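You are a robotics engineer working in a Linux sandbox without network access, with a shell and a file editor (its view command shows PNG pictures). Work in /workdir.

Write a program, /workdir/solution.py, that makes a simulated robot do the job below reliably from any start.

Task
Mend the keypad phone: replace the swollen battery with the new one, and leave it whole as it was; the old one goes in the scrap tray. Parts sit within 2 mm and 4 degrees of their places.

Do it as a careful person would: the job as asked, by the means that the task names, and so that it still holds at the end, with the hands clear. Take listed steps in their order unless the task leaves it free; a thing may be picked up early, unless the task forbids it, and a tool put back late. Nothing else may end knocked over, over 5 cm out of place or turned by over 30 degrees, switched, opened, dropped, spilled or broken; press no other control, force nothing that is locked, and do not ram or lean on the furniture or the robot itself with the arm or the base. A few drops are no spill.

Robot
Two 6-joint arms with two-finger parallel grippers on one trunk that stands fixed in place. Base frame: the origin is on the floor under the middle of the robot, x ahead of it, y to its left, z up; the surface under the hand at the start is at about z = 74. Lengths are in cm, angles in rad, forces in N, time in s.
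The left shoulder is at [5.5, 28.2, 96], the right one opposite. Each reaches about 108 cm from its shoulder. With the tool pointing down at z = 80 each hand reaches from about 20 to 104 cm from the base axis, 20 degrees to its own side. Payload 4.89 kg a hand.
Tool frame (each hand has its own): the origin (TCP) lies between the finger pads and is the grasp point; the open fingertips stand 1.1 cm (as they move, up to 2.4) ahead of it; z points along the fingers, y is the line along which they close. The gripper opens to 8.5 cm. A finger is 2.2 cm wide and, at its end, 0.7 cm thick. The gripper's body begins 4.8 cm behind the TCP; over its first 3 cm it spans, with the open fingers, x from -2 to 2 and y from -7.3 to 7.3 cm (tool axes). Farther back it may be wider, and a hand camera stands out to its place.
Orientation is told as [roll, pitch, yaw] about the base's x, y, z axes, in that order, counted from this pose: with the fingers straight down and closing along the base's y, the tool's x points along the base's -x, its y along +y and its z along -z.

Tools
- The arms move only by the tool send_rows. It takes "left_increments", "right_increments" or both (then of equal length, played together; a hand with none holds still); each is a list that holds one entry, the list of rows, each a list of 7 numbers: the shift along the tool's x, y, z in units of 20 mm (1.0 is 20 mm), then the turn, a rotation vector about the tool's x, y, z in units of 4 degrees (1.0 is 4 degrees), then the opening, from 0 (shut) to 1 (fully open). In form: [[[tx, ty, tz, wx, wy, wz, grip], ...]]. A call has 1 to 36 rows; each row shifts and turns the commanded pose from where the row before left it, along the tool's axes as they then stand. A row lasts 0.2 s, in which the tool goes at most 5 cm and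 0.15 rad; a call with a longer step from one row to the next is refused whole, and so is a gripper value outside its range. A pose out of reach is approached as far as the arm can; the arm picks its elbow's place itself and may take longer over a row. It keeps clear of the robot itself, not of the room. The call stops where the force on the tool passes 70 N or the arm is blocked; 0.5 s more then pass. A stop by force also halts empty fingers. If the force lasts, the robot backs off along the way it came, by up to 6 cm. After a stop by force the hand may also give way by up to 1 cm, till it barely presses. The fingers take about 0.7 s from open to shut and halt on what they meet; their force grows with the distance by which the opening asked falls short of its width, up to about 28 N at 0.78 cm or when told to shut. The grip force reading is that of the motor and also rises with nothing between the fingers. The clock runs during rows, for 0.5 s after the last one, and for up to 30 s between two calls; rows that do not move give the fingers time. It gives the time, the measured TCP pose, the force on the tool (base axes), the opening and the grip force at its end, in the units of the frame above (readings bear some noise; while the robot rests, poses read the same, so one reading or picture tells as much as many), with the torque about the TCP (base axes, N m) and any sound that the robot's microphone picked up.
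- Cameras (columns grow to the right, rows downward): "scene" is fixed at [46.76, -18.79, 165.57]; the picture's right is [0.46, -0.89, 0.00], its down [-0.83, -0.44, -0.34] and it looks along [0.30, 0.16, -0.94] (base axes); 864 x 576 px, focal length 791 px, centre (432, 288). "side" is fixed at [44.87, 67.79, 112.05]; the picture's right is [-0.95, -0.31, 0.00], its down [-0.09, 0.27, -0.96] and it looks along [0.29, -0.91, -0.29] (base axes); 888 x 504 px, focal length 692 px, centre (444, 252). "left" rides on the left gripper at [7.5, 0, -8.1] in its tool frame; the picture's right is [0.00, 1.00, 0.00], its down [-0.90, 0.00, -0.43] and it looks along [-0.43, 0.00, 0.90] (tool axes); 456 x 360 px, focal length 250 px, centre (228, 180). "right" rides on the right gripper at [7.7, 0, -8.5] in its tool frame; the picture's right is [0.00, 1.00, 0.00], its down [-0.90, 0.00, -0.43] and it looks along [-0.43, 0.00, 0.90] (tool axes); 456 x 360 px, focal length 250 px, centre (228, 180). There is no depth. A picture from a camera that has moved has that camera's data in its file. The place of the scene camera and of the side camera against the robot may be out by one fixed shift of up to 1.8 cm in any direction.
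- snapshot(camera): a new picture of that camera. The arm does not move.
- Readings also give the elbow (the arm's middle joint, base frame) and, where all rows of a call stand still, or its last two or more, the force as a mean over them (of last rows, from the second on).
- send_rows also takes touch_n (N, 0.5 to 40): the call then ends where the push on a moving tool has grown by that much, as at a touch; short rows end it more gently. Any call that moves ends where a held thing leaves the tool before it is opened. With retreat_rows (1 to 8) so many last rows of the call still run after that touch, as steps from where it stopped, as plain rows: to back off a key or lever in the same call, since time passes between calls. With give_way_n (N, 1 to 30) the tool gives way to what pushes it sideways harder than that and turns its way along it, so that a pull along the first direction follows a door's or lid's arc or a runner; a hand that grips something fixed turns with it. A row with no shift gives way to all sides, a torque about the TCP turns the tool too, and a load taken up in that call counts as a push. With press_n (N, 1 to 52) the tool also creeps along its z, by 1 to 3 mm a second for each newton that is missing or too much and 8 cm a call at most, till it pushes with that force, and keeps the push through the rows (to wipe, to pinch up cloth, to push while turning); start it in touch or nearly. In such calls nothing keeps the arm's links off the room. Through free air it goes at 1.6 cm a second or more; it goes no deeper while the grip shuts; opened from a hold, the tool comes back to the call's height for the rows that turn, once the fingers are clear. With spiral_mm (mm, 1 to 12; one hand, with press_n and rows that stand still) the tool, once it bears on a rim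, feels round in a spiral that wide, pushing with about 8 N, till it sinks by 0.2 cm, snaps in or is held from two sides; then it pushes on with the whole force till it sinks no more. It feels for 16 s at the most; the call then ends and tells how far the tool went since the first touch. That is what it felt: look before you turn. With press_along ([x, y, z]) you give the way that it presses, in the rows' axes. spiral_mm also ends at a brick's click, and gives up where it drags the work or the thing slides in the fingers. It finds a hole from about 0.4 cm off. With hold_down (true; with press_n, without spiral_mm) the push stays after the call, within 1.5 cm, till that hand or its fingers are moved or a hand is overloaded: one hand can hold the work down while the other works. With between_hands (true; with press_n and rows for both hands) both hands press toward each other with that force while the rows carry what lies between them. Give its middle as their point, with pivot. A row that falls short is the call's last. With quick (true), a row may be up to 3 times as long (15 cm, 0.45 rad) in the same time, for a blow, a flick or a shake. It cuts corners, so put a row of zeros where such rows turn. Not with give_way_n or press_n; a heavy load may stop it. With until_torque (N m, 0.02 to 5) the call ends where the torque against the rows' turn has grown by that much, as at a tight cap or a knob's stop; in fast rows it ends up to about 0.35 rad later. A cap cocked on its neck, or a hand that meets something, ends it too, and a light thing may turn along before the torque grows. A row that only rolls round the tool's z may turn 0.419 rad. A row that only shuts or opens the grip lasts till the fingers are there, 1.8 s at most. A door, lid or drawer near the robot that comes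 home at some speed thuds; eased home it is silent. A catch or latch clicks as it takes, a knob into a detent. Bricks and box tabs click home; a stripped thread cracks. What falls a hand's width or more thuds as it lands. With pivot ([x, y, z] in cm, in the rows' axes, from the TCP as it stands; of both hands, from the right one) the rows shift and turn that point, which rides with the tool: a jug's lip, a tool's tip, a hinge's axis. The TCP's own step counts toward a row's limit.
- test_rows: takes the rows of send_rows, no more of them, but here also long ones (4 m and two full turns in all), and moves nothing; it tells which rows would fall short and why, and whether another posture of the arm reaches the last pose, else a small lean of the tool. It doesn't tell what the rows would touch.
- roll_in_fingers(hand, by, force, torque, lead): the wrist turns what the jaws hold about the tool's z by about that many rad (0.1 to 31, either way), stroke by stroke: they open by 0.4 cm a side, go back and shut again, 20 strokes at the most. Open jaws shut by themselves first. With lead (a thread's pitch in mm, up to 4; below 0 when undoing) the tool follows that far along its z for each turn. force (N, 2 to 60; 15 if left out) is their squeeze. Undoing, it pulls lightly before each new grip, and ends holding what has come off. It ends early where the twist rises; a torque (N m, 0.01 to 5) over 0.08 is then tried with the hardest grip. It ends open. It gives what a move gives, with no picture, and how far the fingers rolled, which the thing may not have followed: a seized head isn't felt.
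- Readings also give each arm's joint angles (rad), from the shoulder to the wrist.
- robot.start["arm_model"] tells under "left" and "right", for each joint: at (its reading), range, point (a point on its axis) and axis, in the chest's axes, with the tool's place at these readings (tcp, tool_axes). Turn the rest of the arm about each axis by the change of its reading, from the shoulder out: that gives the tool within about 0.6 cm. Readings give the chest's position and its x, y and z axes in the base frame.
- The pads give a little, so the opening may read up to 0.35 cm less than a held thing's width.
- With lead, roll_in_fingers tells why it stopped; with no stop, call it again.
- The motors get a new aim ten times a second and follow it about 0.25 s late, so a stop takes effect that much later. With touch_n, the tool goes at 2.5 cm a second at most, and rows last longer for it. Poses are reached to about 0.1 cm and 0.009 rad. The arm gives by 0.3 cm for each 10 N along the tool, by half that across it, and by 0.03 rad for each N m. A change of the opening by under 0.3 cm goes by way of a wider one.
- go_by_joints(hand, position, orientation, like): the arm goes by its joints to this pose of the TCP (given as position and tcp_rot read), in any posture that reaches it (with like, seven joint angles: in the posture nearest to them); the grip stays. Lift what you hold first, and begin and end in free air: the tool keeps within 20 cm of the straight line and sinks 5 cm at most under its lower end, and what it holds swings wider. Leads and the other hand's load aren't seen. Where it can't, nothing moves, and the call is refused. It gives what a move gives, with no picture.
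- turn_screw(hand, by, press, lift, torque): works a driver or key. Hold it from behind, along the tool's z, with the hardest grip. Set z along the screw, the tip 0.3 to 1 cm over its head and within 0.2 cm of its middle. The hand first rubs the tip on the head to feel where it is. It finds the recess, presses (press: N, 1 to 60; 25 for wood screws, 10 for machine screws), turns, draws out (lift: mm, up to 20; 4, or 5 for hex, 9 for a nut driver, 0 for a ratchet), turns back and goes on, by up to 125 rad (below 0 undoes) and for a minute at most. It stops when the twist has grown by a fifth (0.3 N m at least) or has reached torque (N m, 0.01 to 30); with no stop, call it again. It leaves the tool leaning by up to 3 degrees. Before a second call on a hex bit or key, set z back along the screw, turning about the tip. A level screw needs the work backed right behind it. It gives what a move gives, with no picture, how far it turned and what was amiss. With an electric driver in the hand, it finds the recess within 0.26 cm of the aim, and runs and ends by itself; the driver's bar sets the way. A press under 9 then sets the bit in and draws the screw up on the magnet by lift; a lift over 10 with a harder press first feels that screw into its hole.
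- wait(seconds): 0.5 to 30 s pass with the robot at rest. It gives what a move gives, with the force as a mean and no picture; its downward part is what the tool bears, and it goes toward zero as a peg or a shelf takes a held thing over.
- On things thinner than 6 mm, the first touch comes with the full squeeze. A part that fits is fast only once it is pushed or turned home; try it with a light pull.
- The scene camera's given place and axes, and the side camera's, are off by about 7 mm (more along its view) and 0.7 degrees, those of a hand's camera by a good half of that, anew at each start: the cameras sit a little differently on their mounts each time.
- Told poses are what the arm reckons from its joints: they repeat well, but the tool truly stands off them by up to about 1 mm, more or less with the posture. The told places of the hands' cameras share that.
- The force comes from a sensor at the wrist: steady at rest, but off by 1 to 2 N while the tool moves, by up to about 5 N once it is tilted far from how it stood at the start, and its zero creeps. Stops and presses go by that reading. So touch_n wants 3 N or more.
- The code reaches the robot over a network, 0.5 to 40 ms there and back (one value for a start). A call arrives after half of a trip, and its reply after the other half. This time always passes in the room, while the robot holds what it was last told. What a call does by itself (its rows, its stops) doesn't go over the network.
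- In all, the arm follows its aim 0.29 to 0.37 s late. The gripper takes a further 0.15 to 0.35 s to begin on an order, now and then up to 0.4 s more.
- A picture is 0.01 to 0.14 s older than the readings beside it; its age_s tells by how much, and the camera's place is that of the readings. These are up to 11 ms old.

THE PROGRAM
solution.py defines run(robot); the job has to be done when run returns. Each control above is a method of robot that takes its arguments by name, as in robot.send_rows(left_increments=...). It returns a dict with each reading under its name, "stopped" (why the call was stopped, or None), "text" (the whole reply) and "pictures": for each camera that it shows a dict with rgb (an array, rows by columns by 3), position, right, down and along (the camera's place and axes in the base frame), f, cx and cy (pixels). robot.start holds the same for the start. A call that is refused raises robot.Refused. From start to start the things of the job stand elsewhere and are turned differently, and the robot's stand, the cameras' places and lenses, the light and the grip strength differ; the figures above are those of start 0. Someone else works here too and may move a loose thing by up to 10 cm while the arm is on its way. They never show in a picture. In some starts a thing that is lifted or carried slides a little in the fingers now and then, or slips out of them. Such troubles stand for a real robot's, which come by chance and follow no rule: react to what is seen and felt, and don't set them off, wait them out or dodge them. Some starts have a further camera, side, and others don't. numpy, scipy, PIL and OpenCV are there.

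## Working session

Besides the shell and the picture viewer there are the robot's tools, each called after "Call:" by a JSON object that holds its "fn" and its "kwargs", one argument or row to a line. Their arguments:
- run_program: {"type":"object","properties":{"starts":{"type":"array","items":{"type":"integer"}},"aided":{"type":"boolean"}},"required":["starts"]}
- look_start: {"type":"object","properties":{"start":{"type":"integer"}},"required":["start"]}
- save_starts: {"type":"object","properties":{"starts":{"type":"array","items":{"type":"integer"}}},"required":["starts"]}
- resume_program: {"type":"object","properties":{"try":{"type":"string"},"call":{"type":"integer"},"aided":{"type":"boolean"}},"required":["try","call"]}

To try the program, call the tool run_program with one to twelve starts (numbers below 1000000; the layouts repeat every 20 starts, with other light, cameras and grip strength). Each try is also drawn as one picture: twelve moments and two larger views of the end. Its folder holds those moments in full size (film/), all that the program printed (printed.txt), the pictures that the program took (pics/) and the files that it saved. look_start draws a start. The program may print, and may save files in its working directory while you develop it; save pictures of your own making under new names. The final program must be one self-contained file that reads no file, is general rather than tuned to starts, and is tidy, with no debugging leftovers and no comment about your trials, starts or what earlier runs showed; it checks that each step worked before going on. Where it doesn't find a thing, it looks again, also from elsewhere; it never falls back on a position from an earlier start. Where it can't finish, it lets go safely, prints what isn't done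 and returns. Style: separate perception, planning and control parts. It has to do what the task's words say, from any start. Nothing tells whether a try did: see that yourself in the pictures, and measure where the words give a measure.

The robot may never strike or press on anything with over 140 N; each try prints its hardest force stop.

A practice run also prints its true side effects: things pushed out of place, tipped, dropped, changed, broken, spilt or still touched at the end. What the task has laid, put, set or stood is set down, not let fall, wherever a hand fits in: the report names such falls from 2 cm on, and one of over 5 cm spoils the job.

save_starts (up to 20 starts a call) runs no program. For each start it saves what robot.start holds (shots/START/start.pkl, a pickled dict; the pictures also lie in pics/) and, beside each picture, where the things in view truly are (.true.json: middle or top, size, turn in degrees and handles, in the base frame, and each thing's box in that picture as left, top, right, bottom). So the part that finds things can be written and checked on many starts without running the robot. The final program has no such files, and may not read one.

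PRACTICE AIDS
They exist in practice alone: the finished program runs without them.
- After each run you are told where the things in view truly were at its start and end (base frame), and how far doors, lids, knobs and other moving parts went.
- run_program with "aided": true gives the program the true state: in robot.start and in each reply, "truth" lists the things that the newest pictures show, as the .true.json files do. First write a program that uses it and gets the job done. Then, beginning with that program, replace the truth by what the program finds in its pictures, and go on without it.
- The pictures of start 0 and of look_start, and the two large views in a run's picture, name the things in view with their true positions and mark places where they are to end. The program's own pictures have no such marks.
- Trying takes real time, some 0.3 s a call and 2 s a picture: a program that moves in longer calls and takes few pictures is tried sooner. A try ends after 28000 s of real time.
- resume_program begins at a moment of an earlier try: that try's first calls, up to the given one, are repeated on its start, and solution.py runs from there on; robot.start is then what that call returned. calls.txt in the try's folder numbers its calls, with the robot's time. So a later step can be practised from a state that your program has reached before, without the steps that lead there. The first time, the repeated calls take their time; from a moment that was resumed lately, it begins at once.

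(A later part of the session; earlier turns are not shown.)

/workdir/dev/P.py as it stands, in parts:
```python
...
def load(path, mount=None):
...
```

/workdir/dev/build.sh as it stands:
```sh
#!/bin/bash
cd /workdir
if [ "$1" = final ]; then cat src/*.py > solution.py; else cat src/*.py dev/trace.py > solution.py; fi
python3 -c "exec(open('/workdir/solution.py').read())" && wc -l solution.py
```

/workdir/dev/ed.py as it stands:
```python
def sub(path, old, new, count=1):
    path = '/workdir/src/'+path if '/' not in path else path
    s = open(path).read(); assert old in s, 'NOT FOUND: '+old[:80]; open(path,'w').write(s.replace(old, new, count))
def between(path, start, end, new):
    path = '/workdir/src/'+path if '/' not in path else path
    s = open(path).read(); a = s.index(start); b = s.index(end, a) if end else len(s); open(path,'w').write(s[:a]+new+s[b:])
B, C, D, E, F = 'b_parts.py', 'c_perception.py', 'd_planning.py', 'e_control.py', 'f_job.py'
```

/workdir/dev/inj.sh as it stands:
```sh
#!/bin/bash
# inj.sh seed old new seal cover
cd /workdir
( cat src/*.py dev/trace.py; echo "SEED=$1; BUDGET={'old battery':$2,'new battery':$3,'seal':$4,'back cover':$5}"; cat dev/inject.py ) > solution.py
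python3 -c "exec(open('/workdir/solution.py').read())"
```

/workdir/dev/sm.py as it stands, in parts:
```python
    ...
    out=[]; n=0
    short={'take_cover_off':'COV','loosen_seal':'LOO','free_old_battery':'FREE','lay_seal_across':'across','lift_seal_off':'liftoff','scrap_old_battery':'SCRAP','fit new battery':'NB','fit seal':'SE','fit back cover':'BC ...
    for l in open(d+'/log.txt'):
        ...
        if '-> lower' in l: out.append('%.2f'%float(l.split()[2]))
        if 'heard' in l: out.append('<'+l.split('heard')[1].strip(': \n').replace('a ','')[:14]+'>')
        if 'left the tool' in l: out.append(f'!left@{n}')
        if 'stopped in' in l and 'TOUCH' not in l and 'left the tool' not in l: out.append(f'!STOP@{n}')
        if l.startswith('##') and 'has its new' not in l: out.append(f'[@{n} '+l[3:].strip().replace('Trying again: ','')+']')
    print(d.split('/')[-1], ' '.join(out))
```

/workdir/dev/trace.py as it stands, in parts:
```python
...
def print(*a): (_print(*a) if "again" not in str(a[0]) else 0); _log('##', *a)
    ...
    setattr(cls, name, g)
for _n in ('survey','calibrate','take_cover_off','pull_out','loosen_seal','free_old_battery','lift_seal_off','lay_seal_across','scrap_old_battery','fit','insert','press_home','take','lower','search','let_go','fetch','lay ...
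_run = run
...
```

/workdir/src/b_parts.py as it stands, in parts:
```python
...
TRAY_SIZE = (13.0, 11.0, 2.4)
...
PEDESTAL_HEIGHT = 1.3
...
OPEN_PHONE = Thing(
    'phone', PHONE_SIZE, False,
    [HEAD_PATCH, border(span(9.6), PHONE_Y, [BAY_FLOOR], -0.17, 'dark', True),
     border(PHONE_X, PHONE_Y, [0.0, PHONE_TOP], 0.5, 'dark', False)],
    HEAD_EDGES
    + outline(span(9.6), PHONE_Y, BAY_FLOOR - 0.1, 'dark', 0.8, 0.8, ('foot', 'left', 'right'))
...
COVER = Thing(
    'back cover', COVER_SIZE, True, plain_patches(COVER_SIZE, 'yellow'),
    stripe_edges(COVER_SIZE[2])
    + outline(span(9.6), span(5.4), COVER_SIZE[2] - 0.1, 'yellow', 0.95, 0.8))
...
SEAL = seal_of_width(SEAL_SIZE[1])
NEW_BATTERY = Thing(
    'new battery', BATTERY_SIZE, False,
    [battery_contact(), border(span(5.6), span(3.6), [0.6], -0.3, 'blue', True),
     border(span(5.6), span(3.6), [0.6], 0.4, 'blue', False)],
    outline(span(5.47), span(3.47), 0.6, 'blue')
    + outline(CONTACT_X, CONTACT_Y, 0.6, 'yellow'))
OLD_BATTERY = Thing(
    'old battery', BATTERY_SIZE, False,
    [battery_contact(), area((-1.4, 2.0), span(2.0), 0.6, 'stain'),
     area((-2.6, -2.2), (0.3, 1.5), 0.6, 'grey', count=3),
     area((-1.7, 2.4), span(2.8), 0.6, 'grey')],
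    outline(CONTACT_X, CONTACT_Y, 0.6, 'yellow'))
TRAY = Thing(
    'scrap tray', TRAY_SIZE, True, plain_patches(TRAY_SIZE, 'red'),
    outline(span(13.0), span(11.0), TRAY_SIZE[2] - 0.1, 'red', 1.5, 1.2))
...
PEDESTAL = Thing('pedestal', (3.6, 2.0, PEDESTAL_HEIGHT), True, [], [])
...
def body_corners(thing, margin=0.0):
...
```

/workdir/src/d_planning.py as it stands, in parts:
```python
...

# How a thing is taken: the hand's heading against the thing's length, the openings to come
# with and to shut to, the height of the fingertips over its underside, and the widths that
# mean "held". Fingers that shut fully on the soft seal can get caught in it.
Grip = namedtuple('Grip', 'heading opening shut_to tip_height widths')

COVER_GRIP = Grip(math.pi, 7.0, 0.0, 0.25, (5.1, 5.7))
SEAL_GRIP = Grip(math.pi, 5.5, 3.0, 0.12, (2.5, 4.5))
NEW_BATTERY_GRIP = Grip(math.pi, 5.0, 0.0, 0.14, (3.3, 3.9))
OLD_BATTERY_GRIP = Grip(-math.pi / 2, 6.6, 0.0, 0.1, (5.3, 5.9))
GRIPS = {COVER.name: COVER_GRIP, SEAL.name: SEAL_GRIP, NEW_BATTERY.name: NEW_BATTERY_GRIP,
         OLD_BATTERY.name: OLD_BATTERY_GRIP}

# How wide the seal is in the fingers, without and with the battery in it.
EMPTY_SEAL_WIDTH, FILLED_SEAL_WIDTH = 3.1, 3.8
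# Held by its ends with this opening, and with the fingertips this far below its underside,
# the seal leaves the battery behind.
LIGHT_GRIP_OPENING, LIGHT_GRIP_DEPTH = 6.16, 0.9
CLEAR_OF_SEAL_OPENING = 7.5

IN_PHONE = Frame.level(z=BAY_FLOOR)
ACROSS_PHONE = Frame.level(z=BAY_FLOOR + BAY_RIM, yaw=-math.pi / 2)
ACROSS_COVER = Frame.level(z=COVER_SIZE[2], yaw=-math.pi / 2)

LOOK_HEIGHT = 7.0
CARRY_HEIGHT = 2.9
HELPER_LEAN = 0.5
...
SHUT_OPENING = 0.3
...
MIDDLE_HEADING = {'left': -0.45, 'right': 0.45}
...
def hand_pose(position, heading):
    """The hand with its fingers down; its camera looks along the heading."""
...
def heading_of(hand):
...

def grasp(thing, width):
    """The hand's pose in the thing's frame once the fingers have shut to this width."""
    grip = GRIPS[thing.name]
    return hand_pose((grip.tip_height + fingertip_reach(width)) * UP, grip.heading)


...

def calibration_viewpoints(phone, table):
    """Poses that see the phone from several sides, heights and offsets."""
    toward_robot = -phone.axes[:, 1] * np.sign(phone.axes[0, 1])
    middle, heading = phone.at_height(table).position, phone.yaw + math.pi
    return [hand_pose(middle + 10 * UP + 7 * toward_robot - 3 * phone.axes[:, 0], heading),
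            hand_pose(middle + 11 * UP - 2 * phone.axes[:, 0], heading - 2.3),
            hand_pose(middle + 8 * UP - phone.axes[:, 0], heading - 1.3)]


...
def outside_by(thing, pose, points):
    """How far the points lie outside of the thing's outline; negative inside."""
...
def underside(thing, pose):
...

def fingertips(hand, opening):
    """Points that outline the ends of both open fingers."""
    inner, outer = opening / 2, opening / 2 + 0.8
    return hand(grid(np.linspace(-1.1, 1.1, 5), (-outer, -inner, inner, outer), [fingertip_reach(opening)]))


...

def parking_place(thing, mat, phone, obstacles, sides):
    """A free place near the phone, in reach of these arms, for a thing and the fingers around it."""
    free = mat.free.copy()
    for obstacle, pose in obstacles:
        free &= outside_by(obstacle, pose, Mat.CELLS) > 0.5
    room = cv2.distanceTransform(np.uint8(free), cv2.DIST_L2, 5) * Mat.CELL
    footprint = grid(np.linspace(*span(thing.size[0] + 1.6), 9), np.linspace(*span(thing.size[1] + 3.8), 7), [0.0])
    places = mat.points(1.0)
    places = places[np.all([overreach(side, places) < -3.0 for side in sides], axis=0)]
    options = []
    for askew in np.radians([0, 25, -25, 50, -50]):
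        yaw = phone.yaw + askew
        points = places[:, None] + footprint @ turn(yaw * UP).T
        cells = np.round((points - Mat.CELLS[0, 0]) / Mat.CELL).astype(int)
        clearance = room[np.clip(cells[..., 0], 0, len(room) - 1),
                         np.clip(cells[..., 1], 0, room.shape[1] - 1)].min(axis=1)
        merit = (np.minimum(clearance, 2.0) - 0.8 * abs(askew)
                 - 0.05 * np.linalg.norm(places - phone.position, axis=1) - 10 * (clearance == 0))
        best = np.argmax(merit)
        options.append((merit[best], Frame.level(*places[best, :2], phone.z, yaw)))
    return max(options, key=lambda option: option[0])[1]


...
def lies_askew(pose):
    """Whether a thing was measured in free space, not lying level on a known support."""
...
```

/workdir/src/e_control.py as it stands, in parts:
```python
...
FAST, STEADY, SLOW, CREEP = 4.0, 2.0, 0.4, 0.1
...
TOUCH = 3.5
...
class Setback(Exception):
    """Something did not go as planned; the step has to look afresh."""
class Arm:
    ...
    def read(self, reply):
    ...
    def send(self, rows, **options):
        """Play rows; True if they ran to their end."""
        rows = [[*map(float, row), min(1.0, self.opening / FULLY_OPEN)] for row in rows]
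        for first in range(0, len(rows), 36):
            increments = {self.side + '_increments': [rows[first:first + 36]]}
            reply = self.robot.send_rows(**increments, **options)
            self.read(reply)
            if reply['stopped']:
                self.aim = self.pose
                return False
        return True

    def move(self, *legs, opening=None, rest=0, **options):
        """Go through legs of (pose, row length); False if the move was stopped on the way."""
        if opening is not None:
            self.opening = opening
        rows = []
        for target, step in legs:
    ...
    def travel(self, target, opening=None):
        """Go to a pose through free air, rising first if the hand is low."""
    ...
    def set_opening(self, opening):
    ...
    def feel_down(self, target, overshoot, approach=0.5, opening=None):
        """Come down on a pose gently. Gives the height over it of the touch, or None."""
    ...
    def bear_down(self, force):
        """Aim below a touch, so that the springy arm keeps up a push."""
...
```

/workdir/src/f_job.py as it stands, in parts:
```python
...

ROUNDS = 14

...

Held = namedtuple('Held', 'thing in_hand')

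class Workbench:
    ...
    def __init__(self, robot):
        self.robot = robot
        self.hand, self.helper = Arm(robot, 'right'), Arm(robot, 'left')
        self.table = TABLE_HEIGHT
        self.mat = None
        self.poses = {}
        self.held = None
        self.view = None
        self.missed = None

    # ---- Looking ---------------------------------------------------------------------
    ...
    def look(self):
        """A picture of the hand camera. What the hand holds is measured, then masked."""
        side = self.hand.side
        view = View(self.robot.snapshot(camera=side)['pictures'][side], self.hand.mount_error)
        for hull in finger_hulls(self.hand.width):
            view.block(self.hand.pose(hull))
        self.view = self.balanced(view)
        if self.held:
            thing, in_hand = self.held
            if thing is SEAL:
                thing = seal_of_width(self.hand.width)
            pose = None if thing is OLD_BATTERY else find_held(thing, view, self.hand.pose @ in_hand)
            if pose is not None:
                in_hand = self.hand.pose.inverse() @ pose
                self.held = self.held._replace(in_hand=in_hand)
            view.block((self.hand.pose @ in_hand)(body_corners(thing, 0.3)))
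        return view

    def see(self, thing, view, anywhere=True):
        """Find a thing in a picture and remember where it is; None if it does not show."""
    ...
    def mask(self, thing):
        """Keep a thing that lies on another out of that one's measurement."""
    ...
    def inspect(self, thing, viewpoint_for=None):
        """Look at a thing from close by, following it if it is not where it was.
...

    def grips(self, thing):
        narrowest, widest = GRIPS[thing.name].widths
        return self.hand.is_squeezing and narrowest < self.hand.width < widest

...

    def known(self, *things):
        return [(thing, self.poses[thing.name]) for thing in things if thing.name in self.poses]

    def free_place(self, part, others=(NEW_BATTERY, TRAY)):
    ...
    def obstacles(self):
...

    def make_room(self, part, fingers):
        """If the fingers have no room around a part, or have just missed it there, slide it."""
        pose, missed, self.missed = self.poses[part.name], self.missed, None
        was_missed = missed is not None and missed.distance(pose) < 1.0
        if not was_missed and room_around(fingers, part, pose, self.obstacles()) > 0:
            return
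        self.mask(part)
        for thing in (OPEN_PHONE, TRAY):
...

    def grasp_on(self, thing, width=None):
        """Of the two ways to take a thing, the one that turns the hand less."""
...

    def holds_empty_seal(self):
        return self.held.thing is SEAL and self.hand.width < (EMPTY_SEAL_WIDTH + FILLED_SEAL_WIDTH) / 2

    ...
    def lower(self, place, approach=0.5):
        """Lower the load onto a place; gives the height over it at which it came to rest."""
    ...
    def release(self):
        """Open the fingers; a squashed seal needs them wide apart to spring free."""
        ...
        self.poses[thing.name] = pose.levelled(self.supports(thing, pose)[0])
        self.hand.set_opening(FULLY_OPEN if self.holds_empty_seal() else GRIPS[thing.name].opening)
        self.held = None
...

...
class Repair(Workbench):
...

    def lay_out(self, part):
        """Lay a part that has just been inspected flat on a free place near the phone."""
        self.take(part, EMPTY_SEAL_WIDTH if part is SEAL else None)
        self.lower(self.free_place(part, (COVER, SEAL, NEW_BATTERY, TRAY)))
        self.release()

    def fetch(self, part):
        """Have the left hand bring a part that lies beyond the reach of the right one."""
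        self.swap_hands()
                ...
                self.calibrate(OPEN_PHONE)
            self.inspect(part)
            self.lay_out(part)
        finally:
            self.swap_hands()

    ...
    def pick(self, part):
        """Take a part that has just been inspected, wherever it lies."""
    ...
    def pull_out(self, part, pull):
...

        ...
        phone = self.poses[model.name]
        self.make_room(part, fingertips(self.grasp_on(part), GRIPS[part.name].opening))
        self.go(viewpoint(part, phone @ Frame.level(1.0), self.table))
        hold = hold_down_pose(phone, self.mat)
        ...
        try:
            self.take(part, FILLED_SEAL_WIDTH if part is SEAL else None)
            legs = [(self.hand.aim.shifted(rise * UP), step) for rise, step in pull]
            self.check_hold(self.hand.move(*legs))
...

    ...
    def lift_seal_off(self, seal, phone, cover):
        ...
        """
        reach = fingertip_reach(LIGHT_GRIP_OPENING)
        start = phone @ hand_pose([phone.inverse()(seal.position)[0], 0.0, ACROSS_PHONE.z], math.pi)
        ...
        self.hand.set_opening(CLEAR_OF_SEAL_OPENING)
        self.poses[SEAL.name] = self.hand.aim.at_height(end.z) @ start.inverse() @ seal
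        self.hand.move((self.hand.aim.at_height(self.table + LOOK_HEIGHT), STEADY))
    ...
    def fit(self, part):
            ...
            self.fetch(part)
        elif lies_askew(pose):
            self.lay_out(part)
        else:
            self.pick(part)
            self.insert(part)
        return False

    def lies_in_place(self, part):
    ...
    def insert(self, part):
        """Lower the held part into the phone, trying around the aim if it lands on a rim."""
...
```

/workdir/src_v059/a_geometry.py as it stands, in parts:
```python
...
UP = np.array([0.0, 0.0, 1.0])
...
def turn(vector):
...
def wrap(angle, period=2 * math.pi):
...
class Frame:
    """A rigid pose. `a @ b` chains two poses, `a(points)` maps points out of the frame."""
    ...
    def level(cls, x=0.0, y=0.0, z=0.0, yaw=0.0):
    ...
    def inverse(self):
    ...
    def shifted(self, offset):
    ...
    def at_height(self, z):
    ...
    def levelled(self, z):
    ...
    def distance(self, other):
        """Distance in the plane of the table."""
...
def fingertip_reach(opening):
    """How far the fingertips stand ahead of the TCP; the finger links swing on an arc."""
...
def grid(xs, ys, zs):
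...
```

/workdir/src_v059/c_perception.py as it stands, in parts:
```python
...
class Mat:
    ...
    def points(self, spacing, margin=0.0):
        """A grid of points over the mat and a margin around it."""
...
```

Call:
{"fn": "resume_program", "kwargs": {
  "try": "064_start20",
  "call": 88,
  "aided": true
}}

```text
start 20: the program ran to its end; ended at 185 s after 21 calls; force stops 0; side effects: none; picture: runs/065_start20/film.png
truly, at the start (base frame, cm): keypad phone middle [70.4, -7.8, 75.0], turned -107.0 degrees; new battery middle [75.0, 8.5, 75.6], turned -95.0 degrees; yellow back cover middle [70.0, -9.2, 75.5], turned -107.0 degrees; scrap top [77.5, -27.0, 74.4], turned -90.0 degrees; scrap tray middle [77.5, -27.0, 75.2], turned -90.0 degrees; nose piece middle [61.2, 20.0, 75.6], turned -90.0 degrees; collet middle [67.5, 20.0, 75.1], turned -90.0 degrees; ball bearing middle [61.2, 27.0, 75.5], turned -90.0 degrees; chuck body middle [67.5, 27.0, 75.4], turned -90.0 degrees; grey parts board middle [71.0, 23.5, 75.4], turned -90.0 degrees; knurled chuck nut middle [74.0, 23.5, 75.3], turned -90.0 degrees; tool housing middle [80.5, 20.0, 79.0], turned -90.0 degrees; battery board middle [75.0, 8.5, 74.6], turned -95.0 degrees; winding rod middle [80.6, 26.9, 79.2], turned -90.0 degrees; leaflet middle [100.4, -19.2, 87.3], turned -104.0 degrees
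truly, at the end (base frame, cm): keypad phone middle [70.7, -7.7, 75.0], turned -108.0 degrees; new battery middle [75.0, 8.5, 75.6], turned -95.0 degrees; battery seal middle [61.4, -0.9, 75.5], turned 162.0 degrees; yellow back cover middle [61.3, -0.8, 74.5], turned -108.0 degrees; swollen battery middle [72.3, -12.4, 75.4], turned 150.0 degrees; scrap top [77.5, -27.0, 74.4], turned -90.0 degrees; scrap tray middle [77.5, -27.0, 75.2], turned -90.0 degrees; battery board middle [75.0, 8.5, 74.6], turned -95.0 degrees; leaflet middle [100.4, -19.2, 87.3], turned -104.0 degrees; collet middle [67.5, 20.0, 75.1], turned -90.0 degrees; nose piece middle [61.2, 20.0, 75.6], turned -90.0 degrees; tool housing middle [80.5, 20.0, 79.0], turned -90.0 degrees; grey parts board middle [71.0, 23.5, 75.4], turned -90.0 degrees; knurled chuck nut middle [74.0, 23.5, 75.3], turned -90.0 degrees; grey parts board middle [71.0, 53.5, 74.6], turned -90.0 degrees; ball bearing middle [61.2, 27.0, 75.5], turned -90.0 degrees
[] None
4 touch 1.2810448719716732 F [-0.2, 0.3, -0.2] 77.0 moved [0.1 0.  0. ] 1 19 19 [70.7, -7.7, 75.0] [70.7, -7.7, 75.0]
[] None
4 touch 1.3410448719716754 F [-0.4, -0.1, 0.4] 77.54 moved [0. 0. 0.] 2 19 19 [70.7, -7.7, 75.0] [70.7, -7.7, 75.0]
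[] None
5 touch 1.3110448719716743 F [1.7, 0.9, 3.0] 78.32 moved [-0.1  0.   0. ] -1 19 19 [70.7, -7.7, 75.0] [70.7, -7.7, 75.0]
```

```bash
cd /workdir; python3 - <<'EOF'
import pickle,glob
import cv2, numpy as np
ims=[pickle.load(open(f'runs/064_start20/s{n}.pkl','rb'))['pic']['rgb'] for n in ('086','088','095')]
cv2.imwrite('/tmp/v.png', cv2.resize(np.hstack([i[80:300,110:350] for i in ims])[...,::-1],None,fx=2,fy=2,interpolation=cv2.INTER_CUBIC))
print(pickle.load(open(f'runs/064_start20/s088.pkl','rb'))['truth']['swollen battery'])
EOF
cat runs/065_start20/log.txt | cut -c1-150 | head -8
```

```text
{'name': 'swollen battery', 'centre': [72.3, -12.4, 75.4], 'size': [5.6, 3.6, 0.6], 'yaw': 148.0, 'tilt': 19, 'foot_top_z': [74.0, 76.8]}
   1 snap right
   2 [154.6] r n=1  p=[ 72.33 -12.42  81.05] F=[0.1 0.3 0. ] w=0.32 gf=0.1 
   3 [157.0] r n=21 touch_n p=[ 72.27 -12.4   78.33] F=[-1.4  1.1  4.2] w=0.24 gf=1.7 stopped in row 9 TOUCH
   4 [160.8] r n=16 press_n p=[ 75.58 -13.75  77.  ] F=[-0.2  0.3 -0.2] w=0.2 gf=0.0 
## [] None
   5 [162.3] r n=4  p=[ 75.57 -13.76  81.01] F=[-0.5  0.4  0. ] w=0.2 gf=0.1 
   6 [164.2] r n=1  p=[ 75.58 -13.76  81.02] F=[0.  0.2 0.2] w=8.53 gf=0.1 
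   7 snap right
```

View /tmp/v.png

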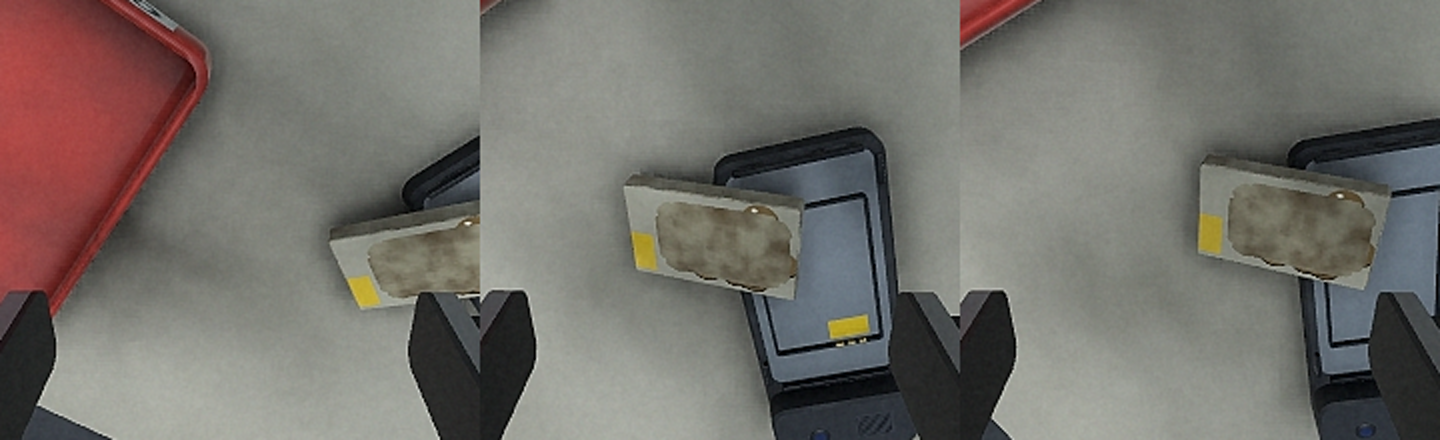

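```bash
cd /workdir; cat > /tmp/e1.py <<'EOF'
exec(open('/workdir/dev/ed.py').read())
between(D, "# How a thing is taken:", "IN_PHONE = ", '''# How a thing is taken: the hand's heading against the thing's length, the openings to come
# with and to shut to, the height of the fingertips over its underside, the widths that mean
# "held", and how far off its middle the fingers may sit.
Grip = namedtuple('Grip', 'heading opening shut_to tip_height widths leeway')

COVER_GRIP = Grip(math.pi, 7.0, 0.0, 0.25, (5.1, 5.7), 2.5)
BATTERY_BY_SIDES = Grip(math.pi, 5.0, 0.0, 0.14, (3.3, 3.9), 2.2)
BATTERY_BY_ENDS = Grip(-math.pi / 2, 6.6, 0.0, 0.1, (5.3, 5.9), 1.4)
# Fingers that shut fully on the soft seal can get caught in it.
SEAL_GRIP = Grip(math.pi, 5.5, 3.0, 0.12, (2.5, 4.5), 0.0)
# Held this lightly by its ends, the seal leaves the battery behind.
LIGHT_SEAL_GRIP = Grip(-math.pi / 2, 7.5, 6.16, -0.9, (6.0, 6.5), 0.0)

# The grips for each part, the usual one first.
GRIPS = {COVER.name: [COVER_GRIP], SEAL.name: [SEAL_GRIP],
         NEW_BATTERY.name: [BATTERY_BY_SIDES, BATTERY_BY_ENDS],
         OLD_BATTERY.name: [BATTERY_BY_ENDS, BATTERY_BY_SIDES]}

# A grip, the width at which the fingers will stop, and the hand's pose then.
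Grasp = namedtuple('Grasp', 'grip width hand')

# How wide the seal is in the fingers, without and with the battery in it.
EMPTY_SEAL_WIDTH, FILLED_SEAL_WIDTH = 3.1, 3.8

''')
between(D, "def grasp(thing, width):", "def calibration_viewpoints", '''def grasps_on(thing, pose, heading, width=None):
    """The ways to take a thing, the usual one first, for a hand that has this heading."""
    def turning(hand):
        return abs(wrap(heading_of(hand) - heading)) + 0.2 * abs(heading_of(hand))

    grasps = []
    for share in (0.0, 0.5, -0.5, 1.0, -1.0):
        for grip in GRIPS[thing.name]:
            shut = width or np.mean(grip.widths)
            height = (grip.tip_height + fingertip_reach(shut)) * UP
            hand = min((pose @ hand_pose(height, grip.heading + half) for half in (0.0, math.pi)), key=turning)
            grasps.append(Grasp(grip, shut, hand @ Frame.level(share * grip.leeway)))
    return grasps


def viewpoint(thing, pose, table):
    """From here the hand camera sees the thing as it will be grasped."""
    heading = pose.yaw + GRIPS.get(thing.name, [COVER_GRIP])[0].heading
    if thing is OLD_BATTERY or thing is TRAY:
        heading = MIDDLE_HEADING['right'] + wrap(heading - MIDDLE_HEADING['right'], math.pi)
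    return hand_pose([*pose.position[:2], table + LOOK_HEIGHT], heading)


''')
between(D, "def fingertips(hand, opening):", "def parking_place(", '''def fingertips(grasp):
    """Points that outline the ends of both fingers as they come down, still open."""
    inner, outer = grasp.grip.opening / 2, grasp.grip.opening / 2 + 0.8
    ys = (-outer, -inner, inner, outer)
    return grasp.hand(grid(np.linspace(-1.1, 1.1, 5), ys, [fingertip_reach(grasp.width)]))


def room_around(points, pose, obstacles):
    """How far points near a part at this pose stay from the obstacles that rise above them.

    What the part lies on is no obstacle, but the tray's wall is one from within, too.
    """
    gaps = [10.0]
    for obstacle, place in obstacles:
        outside = outside_by(obstacle, place, points[points[:, 2] < place.z + obstacle.size[2] - 0.2])
        if outside_by(obstacle, place, pose.position) > 0:
            gaps.extend(outside)
        elif obstacle is TRAY:
            gaps.extend(-outside - 0.8)
    return min(gaps)


def slide_for_room(part, pose, grasp, obstacles, toward):
    """A short slide that makes room for a grasp and pushes the part into nothing."""
    body, fingers = underside(part, pose), fingertips(grasp)
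    least = min(0.0, room_around(body, pose, obstacles)) - 0.15

    def merit(shift):
        is_jammed = any(room_around(body + share * shift, pose, obstacles) < least
                        for share in (0.3, 0.6, 1.0))
        return (min(room_around(fingers + shift, pose, obstacles), 1.2) - 10 * is_jammed
                - 0.1 * np.linalg.norm(shift) - 0.03 * pose.shifted(shift).distance(toward))

    return max((turn(angle * UP) @ [length, 0.0, 0.0] for length in (1.5, 2.5, 3.5)
                for angle in np.arange(0.0, 2 * math.pi, math.pi / 8)), key=merit)


''')
sub(F, "ROUNDS = 14", "ROUNDS = 16")
sub(F, "Held = namedtuple('Held', 'thing in_hand')", """# A load, its pose in the hand, and whether it was taken level and in the usual way.
Held = namedtuple('Held', 'thing in_hand grip is_square')""")
sub(F, "self.missed = None\n", "self.missed = []\n")
sub(F, """            thing, in_hand = self.held
            if thing is SEAL:""", """            thing, in_hand = self.held.thing, self.held.in_hand
            if thing is SEAL:""")
sub(F, """        thing, in_hand = self.held
        lowest = (self.hand.aim @ in_hand)(body_corners(thing))[:, 2].min()
""", """        lowest = (self.hand.aim @ self.held.in_hand)(body_corners(self.held.thing))[:, 2].min()
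""")
between(F, "    def grips(self, thing):", "    def known(self", '''    def grips(self, grip):
        return self.hand.is_squeezing and grip.widths[0] < self.hand.width < grip.widths[1]

    def check_hold(self, arrived=True):
        thing, in_hand, grip, _ = self.held
        if not arrived:
            self.hand.set_opening(grip.shut_to)
        if not self.grips(grip):
            self.held = None
            self.poses[thing.name] = (self.hand.pose @ in_hand).levelled(self.table + 0.5)
            raise Setback(f'the {thing.name} slipped from the fingers')
        if not arrived:
            raise Setback(f'the hand was stopped while it carried the {thing.name}')

''')
between(F, "    def make_room(self, part, fingers):", "    def holds_empty_seal", '''    def choose(self, part, grasps):
        """The first grasp that has room and has not just failed; with none, slide the part."""
        pose = self.poses[part.name]
        for grasp in grasps:
            has_failed = any(grasp.hand.distance(hand) < 0.8 and abs(wrap(grasp.hand.yaw - hand.yaw, math.pi)) < 0.3
                             for hand in self.missed)
            if not has_failed and room_around(fingertips(grasp), pose, self.obstacles()) > 0.1:
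                return grasp
        self.missed.clear()
        self.mask(part)
        for thing in (OPEN_PHONE, TRAY):
            self.see(thing, self.view)
        self.slide(part, slide_for_room(part, pose, grasps[0], self.obstacles(), self.free_place(part)))
        raise Setback(f'the fingers had no room around the {part.name}')

    def slide(self, part, shift):
        """Draw a part over the mat under the shut fingertips."""
        pose = self.poses[part.name]
        top = hand_pose(pose(part.size[2] * UP) + fingertip_reach(0.0) * UP, heading_of(self.hand.aim))
        self.hand.travel(top.at_height(self.table + LOOK_HEIGHT), SHUT_OPENING)
        if self.hand.feel_down(top, 1.0, 1.0) is not None:
            self.hand.bear_down(5.0)
            self.hand.move((self.hand.aim.shifted(shift), SLOW), touch_n=10.0)
            self.poses[part.name] = pose.shifted(0.8 * shift)

    def grasps(self, part, width=None):
        return grasps_on(part, self.poses[part.name], heading_of(self.hand.aim), width)

    def take(self, part, width=None):
        """Take a part that has just been inspected, in whatever way there is room for."""
        grasps = self.grasps(part, width)
        grasp = self.choose(part, grasps)
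        self.shut_on(part, grasp, grasp is grasps[0])
        if part is NEW_BATTERY:
            pose = self.poses[part.name]
            self.poses.setdefault(PEDESTAL.name, pose.levelled(pose.z - PEDESTAL_HEIGHT))

    def shut_on(self, part, grasp, is_usual=True):
        """Carry out a grasp. The height of a part that lies askew is less sure, so the fingers
        then go deeper."""
        pose, (grip, width, target) = self.poses[part.name], grasp
        deepest = target @ Frame.level(z=0.6 * lies_askew(pose))
        above = target @ Frame.level(z=target.z - self.hand.aim.z)
        if not self.hand.move((above, SLOW), (deepest, SLOW), opening=grip.opening, touch_n=TOUCH):
            if self.hand.pose.z > target.z + 0.3:
                self.missed.append(target)
                raise Setback(f'a finger met something beside the {part.name}')
            growth = fingertip_reach(width) - fingertip_reach(grip.opening)
            self.hand.move((self.hand.aim.shifted((growth + 0.05) * UP), SLOW))
        self.hand.set_opening(grip.shut_to)
        if not self.grips(grip):
            self.missed.append(target)
            raise Setback(f'the fingers did not shut on the {part.name}')
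        self.missed.clear()
        offset = (self.hand.pose.inverse() @ pose).position * [1, 0, 1]
        in_hand = Frame(offset, target.axes.T @ pose.axes)
        self.held = Held(part, in_hand, grip, is_usual and not lies_askew(pose))

''')
sub(F, """        thing, in_hand = self.held
        pose = self.hand.pose @ in_hand
""", """        thing, in_hand, grip, _ = self.held
        pose = self.hand.pose @ in_hand
""")
sub(F, "else GRIPS[thing.name].opening)", "else grip.opening)")
between(F, "    def lay_out(self, part):", "    def fetch(", '''    def lay_out(self, part):
        """Lay the held part flat on a free place near the phone."""
        self.lower(self.free_place(part, (COVER, SEAL, NEW_BATTERY, TRAY)))
        self.release()

''')
sub(F, """            self.inspect(part)
            self.lay_out(part)
""", """            self.inspect(part)
            self.pick(part)
            self.lay_out(part)
""")
sub(F, """        self.make_room(part, fingertips(self.grasp_on(part), GRIPS[part.name].opening))
""", """        width = FILLED_SEAL_WIDTH if part is SEAL else None
        self.choose(part, self.grasps(part, width)[:1])
""")
sub(F, "            self.take(part, FILLED_SEAL_WIDTH if part is SEAL else None)\n", "            self.shut_on(part, self.grasps(part, width)[0])\n")
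between(F, "        reach = fingertip_reach(LIGHT_GRIP_OPENING)", "        self.poses[SEAL.name] = self.hand.aim.at_height(end.z)", '''        grip = LIGHT_SEAL_GRIP
        reach = fingertip_reach(grip.shut_to)
        start = phone @ hand_pose([phone.inverse()(seal.position)[0], 0.0, ACROSS_PHONE.z], math.pi)
        end = cover @ hand_pose(ACROSS_COVER.position, math.pi)
        start, end = (pose.shifted((reach + grip.tip_height) * UP) for pose in (start, end))
        self.choose(SEAL, [Grasp(grip, grip.shut_to, start)])
        self.hand.travel(start.at_height(self.table + LOOK_HEIGHT), grip.opening)
        if not self.hand.move((start, SLOW), touch_n=TOUCH):
            self.missed.append(start)
            raise Setback('a finger met something beside the phone')
        self.hand.set_opening(grip.shut_to)
        clear = self.table + TRAY_SIZE[2] + 0.2 + reach
        self.hand.move((start.at_height(clear), 1.2), (end.at_height(clear), FAST), (end.shifted(1.1 * UP), STEADY))
        self.hand.feel_down(self.hand.aim.at_height(end.z), 0.0, 0.2)
        self.hand.set_opening(grip.opening)
''')
sub(F, """        elif lies_askew(pose):
            self.lay_out(part)
        else:
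            self.pick(part)
            self.insert(part)
        return False
""", """            return False
        self.pick(part)
        if self.held.is_square:
            self.insert(part)
        else:
            self.lay_out(part)
        return False
""")
sub('/workdir/dev/trace.py', "'take','lower'", "'take','slide','lower'")
sub('/workdir/dev/sm.py', "'search':'search'", "'search':'search','slide':'slide'")
sub('/workdir/dev/sm.py', "l[3:].strip().replace('Trying again: ','')", "l[3:].strip().replace('Trying again: ','').replace('the ','').replace(' from fingers.','').replace('fingers ','').replace('battery','b')")
sub('/workdir/dev/sm.py', "out.append('<'+l.split('heard')[1].strip(': \\n').replace('a ','')[:14]+'>')", "out.append('<'+l.split('heard')[1].strip(': \\n').split(' |')[0]+'>')")
sub('/workdir/dev/sm.py', "and 'has its new' not in l", "and 'has its new' not in l and 'slipped' not in l")
sub('/workdir/dev/sm.py', "out.append(f'!STOP@{n}')", "out.append(f'!STOP@{n}')\n        if 'side effect' in l: out.append(l)")
EOF
python3 /tmp/e1.py && dev/build.sh && grep -n "LIGHT_GRIP\|CLEAR_OF\|GRIPS\[" src/*.py; dev/inj.sh 1 5 5 0 0
```

```text
1631 solution.py
src/d_planning.py:73:        for grip in GRIPS[thing.name]:
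```

Call:
{"fn": "run_program", "kwargs": {
  "starts": [20,12,1,29],
  "aided": true
}}

```text
start 20: the program ran to its end; ended at 495 s after 277 calls; force stops 0; side effects: none; picture: runs/066_start20/film.png
truly, at the start (base frame, cm): keypad phone middle [70.4, -7.8, 75.0], turned -107.0 degrees; new battery middle [75.0, 8.5, 75.6], turned -95.0 degrees; yellow back cover middle [70.0, -9.2, 75.5], turned -107.0 degrees; scrap top [77.5, -27.0, 74.4], turned -90.0 degrees; scrap tray middle [77.5, -27.0, 75.2], turned -90.0 degrees; nose piece middle [61.2, 20.0, 75.6], turned -90.0 degrees; collet middle [67.5, 20.0, 75.1], turned -90.0 degrees; ball bearing middle [61.2, 27.0, 75.5], turned -90.0 degrees; chuck body middle [67.5, 27.0, 75.4], turned -90.0 degrees; grey parts board middle [71.0, 23.5, 75.4], turned -90.0 degrees; knurled chuck nut middle [74.0, 23.5, 75.3], turned -90.0 degrees; tool housing middle [80.5, 20.0, 79.0], turned -90.0 degrees; battery board middle [75.0, 8.5, 74.6], turned -95.0 degrees; winding rod middle [80.6, 26.9, 79.2], turned -90.0 degrees; leaflet middle [100.4, -19.2, 87.3], turned -104.0 degrees
truly, at the end (base frame, cm): keypad phone middle [70.5, -8.0, 75.0], turned -108.0 degrees; new battery middle [70.1, -9.4, 75.3], turned -108.0 degrees; yellow back cover middle [70.1, -9.4, 75.5], turned -108.0 degrees; swollen battery middle [77.2, -20.4, 74.7], turned -67.0 degrees; scrap top [76.3, -22.1, 74.4], turned -74.0 degrees; grey parts board middle [71.0, 53.5, 74.6], turned -90.0 degrees; ball bearing middle [61.2, 27.0, 75.5], turned -90.0 degrees; scrap tray middle [76.3, -22.1, 75.2], turned -74.0 degrees; chuck body middle [67.5, 27.0, 75.4], turned -90.0 degrees; gearbox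 middle [80.5, 50.0, 76.6], turned -90.0 degrees; nose piece middle [61.2, 20.0, 75.6], turned -90.0 degrees
The phone has its new battery and is closed; the old one is in the scrap tray.

start 12: the program ran to its end; ended at 528 s after 312 calls; force stops 0; side effects: none; picture: runs/066_start12/film.png
truly, at the start (base frame, cm): keypad phone middle [72.6, -8.6, 75.0], turned -101.0 degrees; new battery middle [60.9, 11.1, 75.6], turned -118.0 degrees; yellow back cover middle [72.3, -10.0, 75.5], turned -101.0 degrees; scrap top [60.7, -8.2, 74.4], turned -179.0 degrees; battery board middle [60.9, 11.1, 74.6], turned -118.0 degrees; nose piece middle [51.2, 25.0, 75.6], turned -90.0 degrees; collet middle [57.5, 25.0, 75.1], turned -90.0 degrees; tool housing middle [70.5, 25.0, 79.0], turned -90.0 degrees; scrap tray middle [60.7, -8.2, 75.2], turned -179.0 degrees; knurled chuck nut middle [64.0, 28.5, 75.3], turned -90.0 degrees; grey parts board middle [61.0, 28.5, 75.4], turned -90.0 degrees; ball bearing middle [51.2, 32.0, 75.5], turned -90.0 degrees; chuck body middle [57.5, 32.0, 75.4], turned -90.0 degrees; winding rod middle [70.6, 31.9, 79.2], turned -90.0 degrees; leaflet middle [92.0, -3.9, 87.3], turned -96.0 degrees
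truly, at the end (base frame, cm): keypad phone middle [72.2, -8.4, 75.0], turned -101.0 degrees; new battery middle [72.0, -9.8, 75.3], turned -101.0 degrees; yellow back cover middle [72.0, -9.8, 75.5], turned -101.0 degrees; swollen battery middle [56.3, -8.0, 74.7], turned -5.0 degrees; scrap top [56.2, -8.0, 74.4], turned 175.0 degrees; grey parts board middle [61.0, 58.5, 74.6], turned -90.0 degrees; ball bearing middle [51.2, 32.0, 75.5], turned -90.0 degrees; chuck body middle [57.5, 32.0, 75.4], turned -90.0 degrees; gearbox middle [70.5, 55.0, 76.6], turned -90.0 degrees; nose piece middle [51.2, 25.0, 75.6], turned -90.0 degrees; grey parts board middle [61.0, 28.5, 75.4], turned -90.0 degrees; winding rod middle [70.6, 31.9, 79.2], turned -90.0 degrees; collet middle [57.5, 25.0, 75.1], turned -90.0 degrees; knurled chuck nut middle [64.0, 28.5, 75.3], turned -90.0 degrees; cleaned phone frame middle [71.0, -67.3, 75.7], turned -90.0 degrees; tool housing middle [70.5, 25.0, 79.0], turned -90.0 degrees
The phone has its new battery and is closed; the old one is in the scrap tray.

start 1: the program ran to its end; ended at 368 s after 209 calls; force stops 0; side effects: none; picture: runs/066_start1/film.png
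truly, at the start (base frame, cm): keypad phone middle [64.8, -8.1, 75.0], turned -67.0 degrees; new battery middle [63.9, 8.8, 75.6], turned -108.0 degrees; yellow back cover middle [65.4, -9.4, 75.5], turned -67.0 degrees; scrap top [72.5, -22.0, 74.4], turned -90.0 degrees; nose piece middle [56.2, 25.0, 75.6], turned -90.0 degrees; tool housing middle [75.5, 25.0, 79.0], turned -90.0 degrees; ball bearing middle [56.2, 32.0, 75.5], turned -90.0 degrees; battery board middle [63.9, 8.8, 74.6], turned -108.0 degrees; knurled chuck nut middle [69.0, 28.5, 75.3], turned -90.0 degrees; chuck body middle [62.5, 32.0, 75.4], turned -90.0 degrees; grey parts board middle [66.0, 28.5, 75.4], turned -90.0 degrees; winding rod middle [75.6, 31.9, 79.2], turned -90.0 degrees; scrap tray middle [72.5, -22.0, 75.2], turned -90.0 degrees; leaflet middle [93.4, 43.5, 87.3], turned -90.0 degrees
truly, at the end (base frame, cm): keypad phone middle [64.6, -8.1, 75.0], turned -67.0 degrees; new battery middle [65.1, -9.4, 75.3], turned -67.0 degrees; yellow back cover middle [65.1, -9.4, 75.5], turned -67.0 degrees; swollen battery middle [73.7, -19.9, 74.7], turned 101.0 degrees; scrap top [72.5, -22.0, 74.4], turned -90.0 degrees; ball bearing middle [56.2, 32.0, 75.5], turned -90.0 degrees; grey parts board middle [66.0, 58.5, 74.6], turned -90.0 degrees; chuck body middle [62.5, 32.0, 75.4], turned -90.0 degrees; nose piece middle [56.2, 25.0, 75.6], turned -90.0 degrees; gearbox middle [75.5, 55.0, 76.6], turned -90.0 degrees; scrap tray middle [72.5, -22.0, 75.2], turned -90.0 degrees; grey parts board middle [66.0, 28.5, 75.4], turned -90.0 degrees; knurled chuck nut middle [69.0, 28.5, 75.3], turned -90.0 degrees; winding rod middle [75.6, 31.9, 79.2], turned -90.0 degrees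; cleaned phone frame middle [76.0, -67.3, 75.7], turned -90.0 degrees
The phone has its new battery and is closed; the old one is in the scrap tray.

start 29: the program ran to its end; ended at 341 s after 194 calls; force stops 0; side effects: none; picture: runs/066_start29/film.png
truly, at the start (base frame, cm): keypad phone middle [65.0, 14.1, 75.0], turned -88.0 degrees; new battery middle [78.3, 23.5, 75.6], turned -103.0 degrees; yellow back cover middle [65.1, 12.7, 75.5], turned -88.0 degrees; scrap top [79.2, 4.1, 74.4], turned 74.0 degrees; nose piece middle [61.2, 40.0, 75.6], turned -90.0 degrees; ball bearing middle [61.2, 47.0, 75.5], turned -90.0 degrees; chuck body middle [67.5, 47.0, 75.4], turned -90.0 degrees; grey parts board middle [71.0, 43.5, 75.4], turned -90.0 degrees; knurled chuck nut middle [74.0, 43.5, 75.3], turned -90.0 degrees; tool housing middle [80.5, 40.0, 79.0], turned -90.0 degrees; winding rod middle [80.6, 46.9, 79.2], turned -90.0 degrees; battery board middle [78.3, 23.5, 74.6], turned -103.0 degrees; scrap tray middle [79.2, 4.1, 75.2], turned 74.0 degrees
truly, at the end (base frame, cm): keypad phone middle [64.9, 14.2, 75.0], turned -89.0 degrees; new battery middle [64.9, 12.8, 75.3], turned -89.0 degrees; yellow back cover middle [64.9, 12.8, 75.5], turned -89.0 degrees; swollen battery middle [76.3, 5.7, 75.7], turned 115.0 degrees; scrap top [79.2, 4.1, 74.4], turned 74.0 degrees; ball bearing middle [61.2, 47.0, 75.5], turned -90.0 degrees; nose piece middle [61.2, 40.0, 75.6], turned -90.0 degrees; chuck body middle [67.5, 47.0, 75.4], turned -90.0 degrees; grey parts board middle [71.0, 43.5, 75.4], turned -90.0 degrees; knurled chuck nut middle [74.0, 43.5, 75.3], turned -90.0 degrees; cleaned phone frame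 middle [81.0, -52.3, 75.7], turned -90.0 degrees; winding rod middle [80.6, 46.9, 79.2], turned -90.0 degrees; grey parts board middle [71.0, 73.5, 74.6], turned -90.0 degrees; tool housing middle [80.5, 40.0, 79.0], turned -90.0 degrees
The phone has its new battery and is closed; the old one is in the scrap tray.
```

```bash
cd /workdir; python3 dev/sm.py 066
```

```text
066_start1 COV <pop> 0.01 COV LOO <pop> FREE across FREE liftoff FREE SCRAP [@75 INJECT old b f=0.70] SCRAP NB [@87 INJECT new b f=0.28] NB layout 0.33 NB [@104 INJECT new b f=0.90] NB layout 0.23 NB [@122 INJECT new b f=0.19] NB layout 0.07 NB [@139 INJECT new b f=0.57] NB layout 0.55 NB [@155 INJECT new b f=0.84] NB layout 0.22 NB 0.09 NB SE 0.62 SE press <snap> SE BC <snap> 0.05 BC
066_start12 COV <pop> 0.00 COV LOO <pop> FREE across FREE liftoff FREE SCRAP [@83 INJECT old b f=0.63] SCRAP [@94 old b could not be measured.] SCRAP search search search [@110 old b could not be measured.] SCRAP search search [@126 old b could not be measured.] SCRAP [@129 a finger met something beside old b.] SCRAP search slide [@138 had no room around old b.] SCRAP [@144 INJECT old b f=0.23] SCRAP [@154 INJECT old b f=0.39] SCRAP [@164 INJECT old b f=0.26] SCRAP [@172 INJECT old b f=0.52] SCRAP 0.17 SCRAP NB [@193 INJECT new b f=0.12] NB layout 0.04 NB [@210 INJECT new b f=0.15] NB [@218 did not shut on new b.] NB layout 0.14 NB [@233 INJECT new b f=0.71] NB layout [@241 INJECT new b f=0.14] NB layout 0.15 NB [@258 INJECT new b f=0.14] NB layout 0.32 NB 0.10 NB SE 0.57 SE press <snap> SE BC <snap> -0.00 BC
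066_start20 COV <pop> 0.04 COV LOO <pop> FREE across FREE liftoff !left@61 FREE liftoff FREE SCRAP [@82 INJECT old b f=0.69] SCRAP [@92 INJECT old b f=0.64] SCRAP [@102 INJECT old b f=0.26] SCRAP [@110 INJECT old b f=0.20] SCRAP [@122 INJECT old b f=0.59] SCRAP NB [@134 INJECT new b f=0.49] NB layout 0.38 NB [@150 INJECT new b f=0.10] NB !left@158 NB layout [@165 INJECT new b f=0.59] NB layout 0.44 NB [@181 INJECT new b f=0.46] NB layout 0.39 NB 0.07 NB SE SE layout 0.12 SE SE search SE layout 0.61 SE 0.58 SE press <snap> SE BC <snap> -0.01 BC
066_start29 COV <pop> 0.01 COV LOO <pop> FREE across FREE liftoff !left@63 FREE liftoff FREE SCRAP [@84 INJECT old b f=0.56] !left@86 SCRAP NB fetch layout 0.02 NB [@116 INJECT new b f=0.91] NB layout [@124 INJECT new b f=0.41] NB [@132 INJECT new b f=0.43] NB [@140 INJECT new b f=0.29] NB [@148 INJECT new b f=0.39] NB 0.09 NB SE 0.62 SE press <snap> SE BC <snap> 0.03 BC
```

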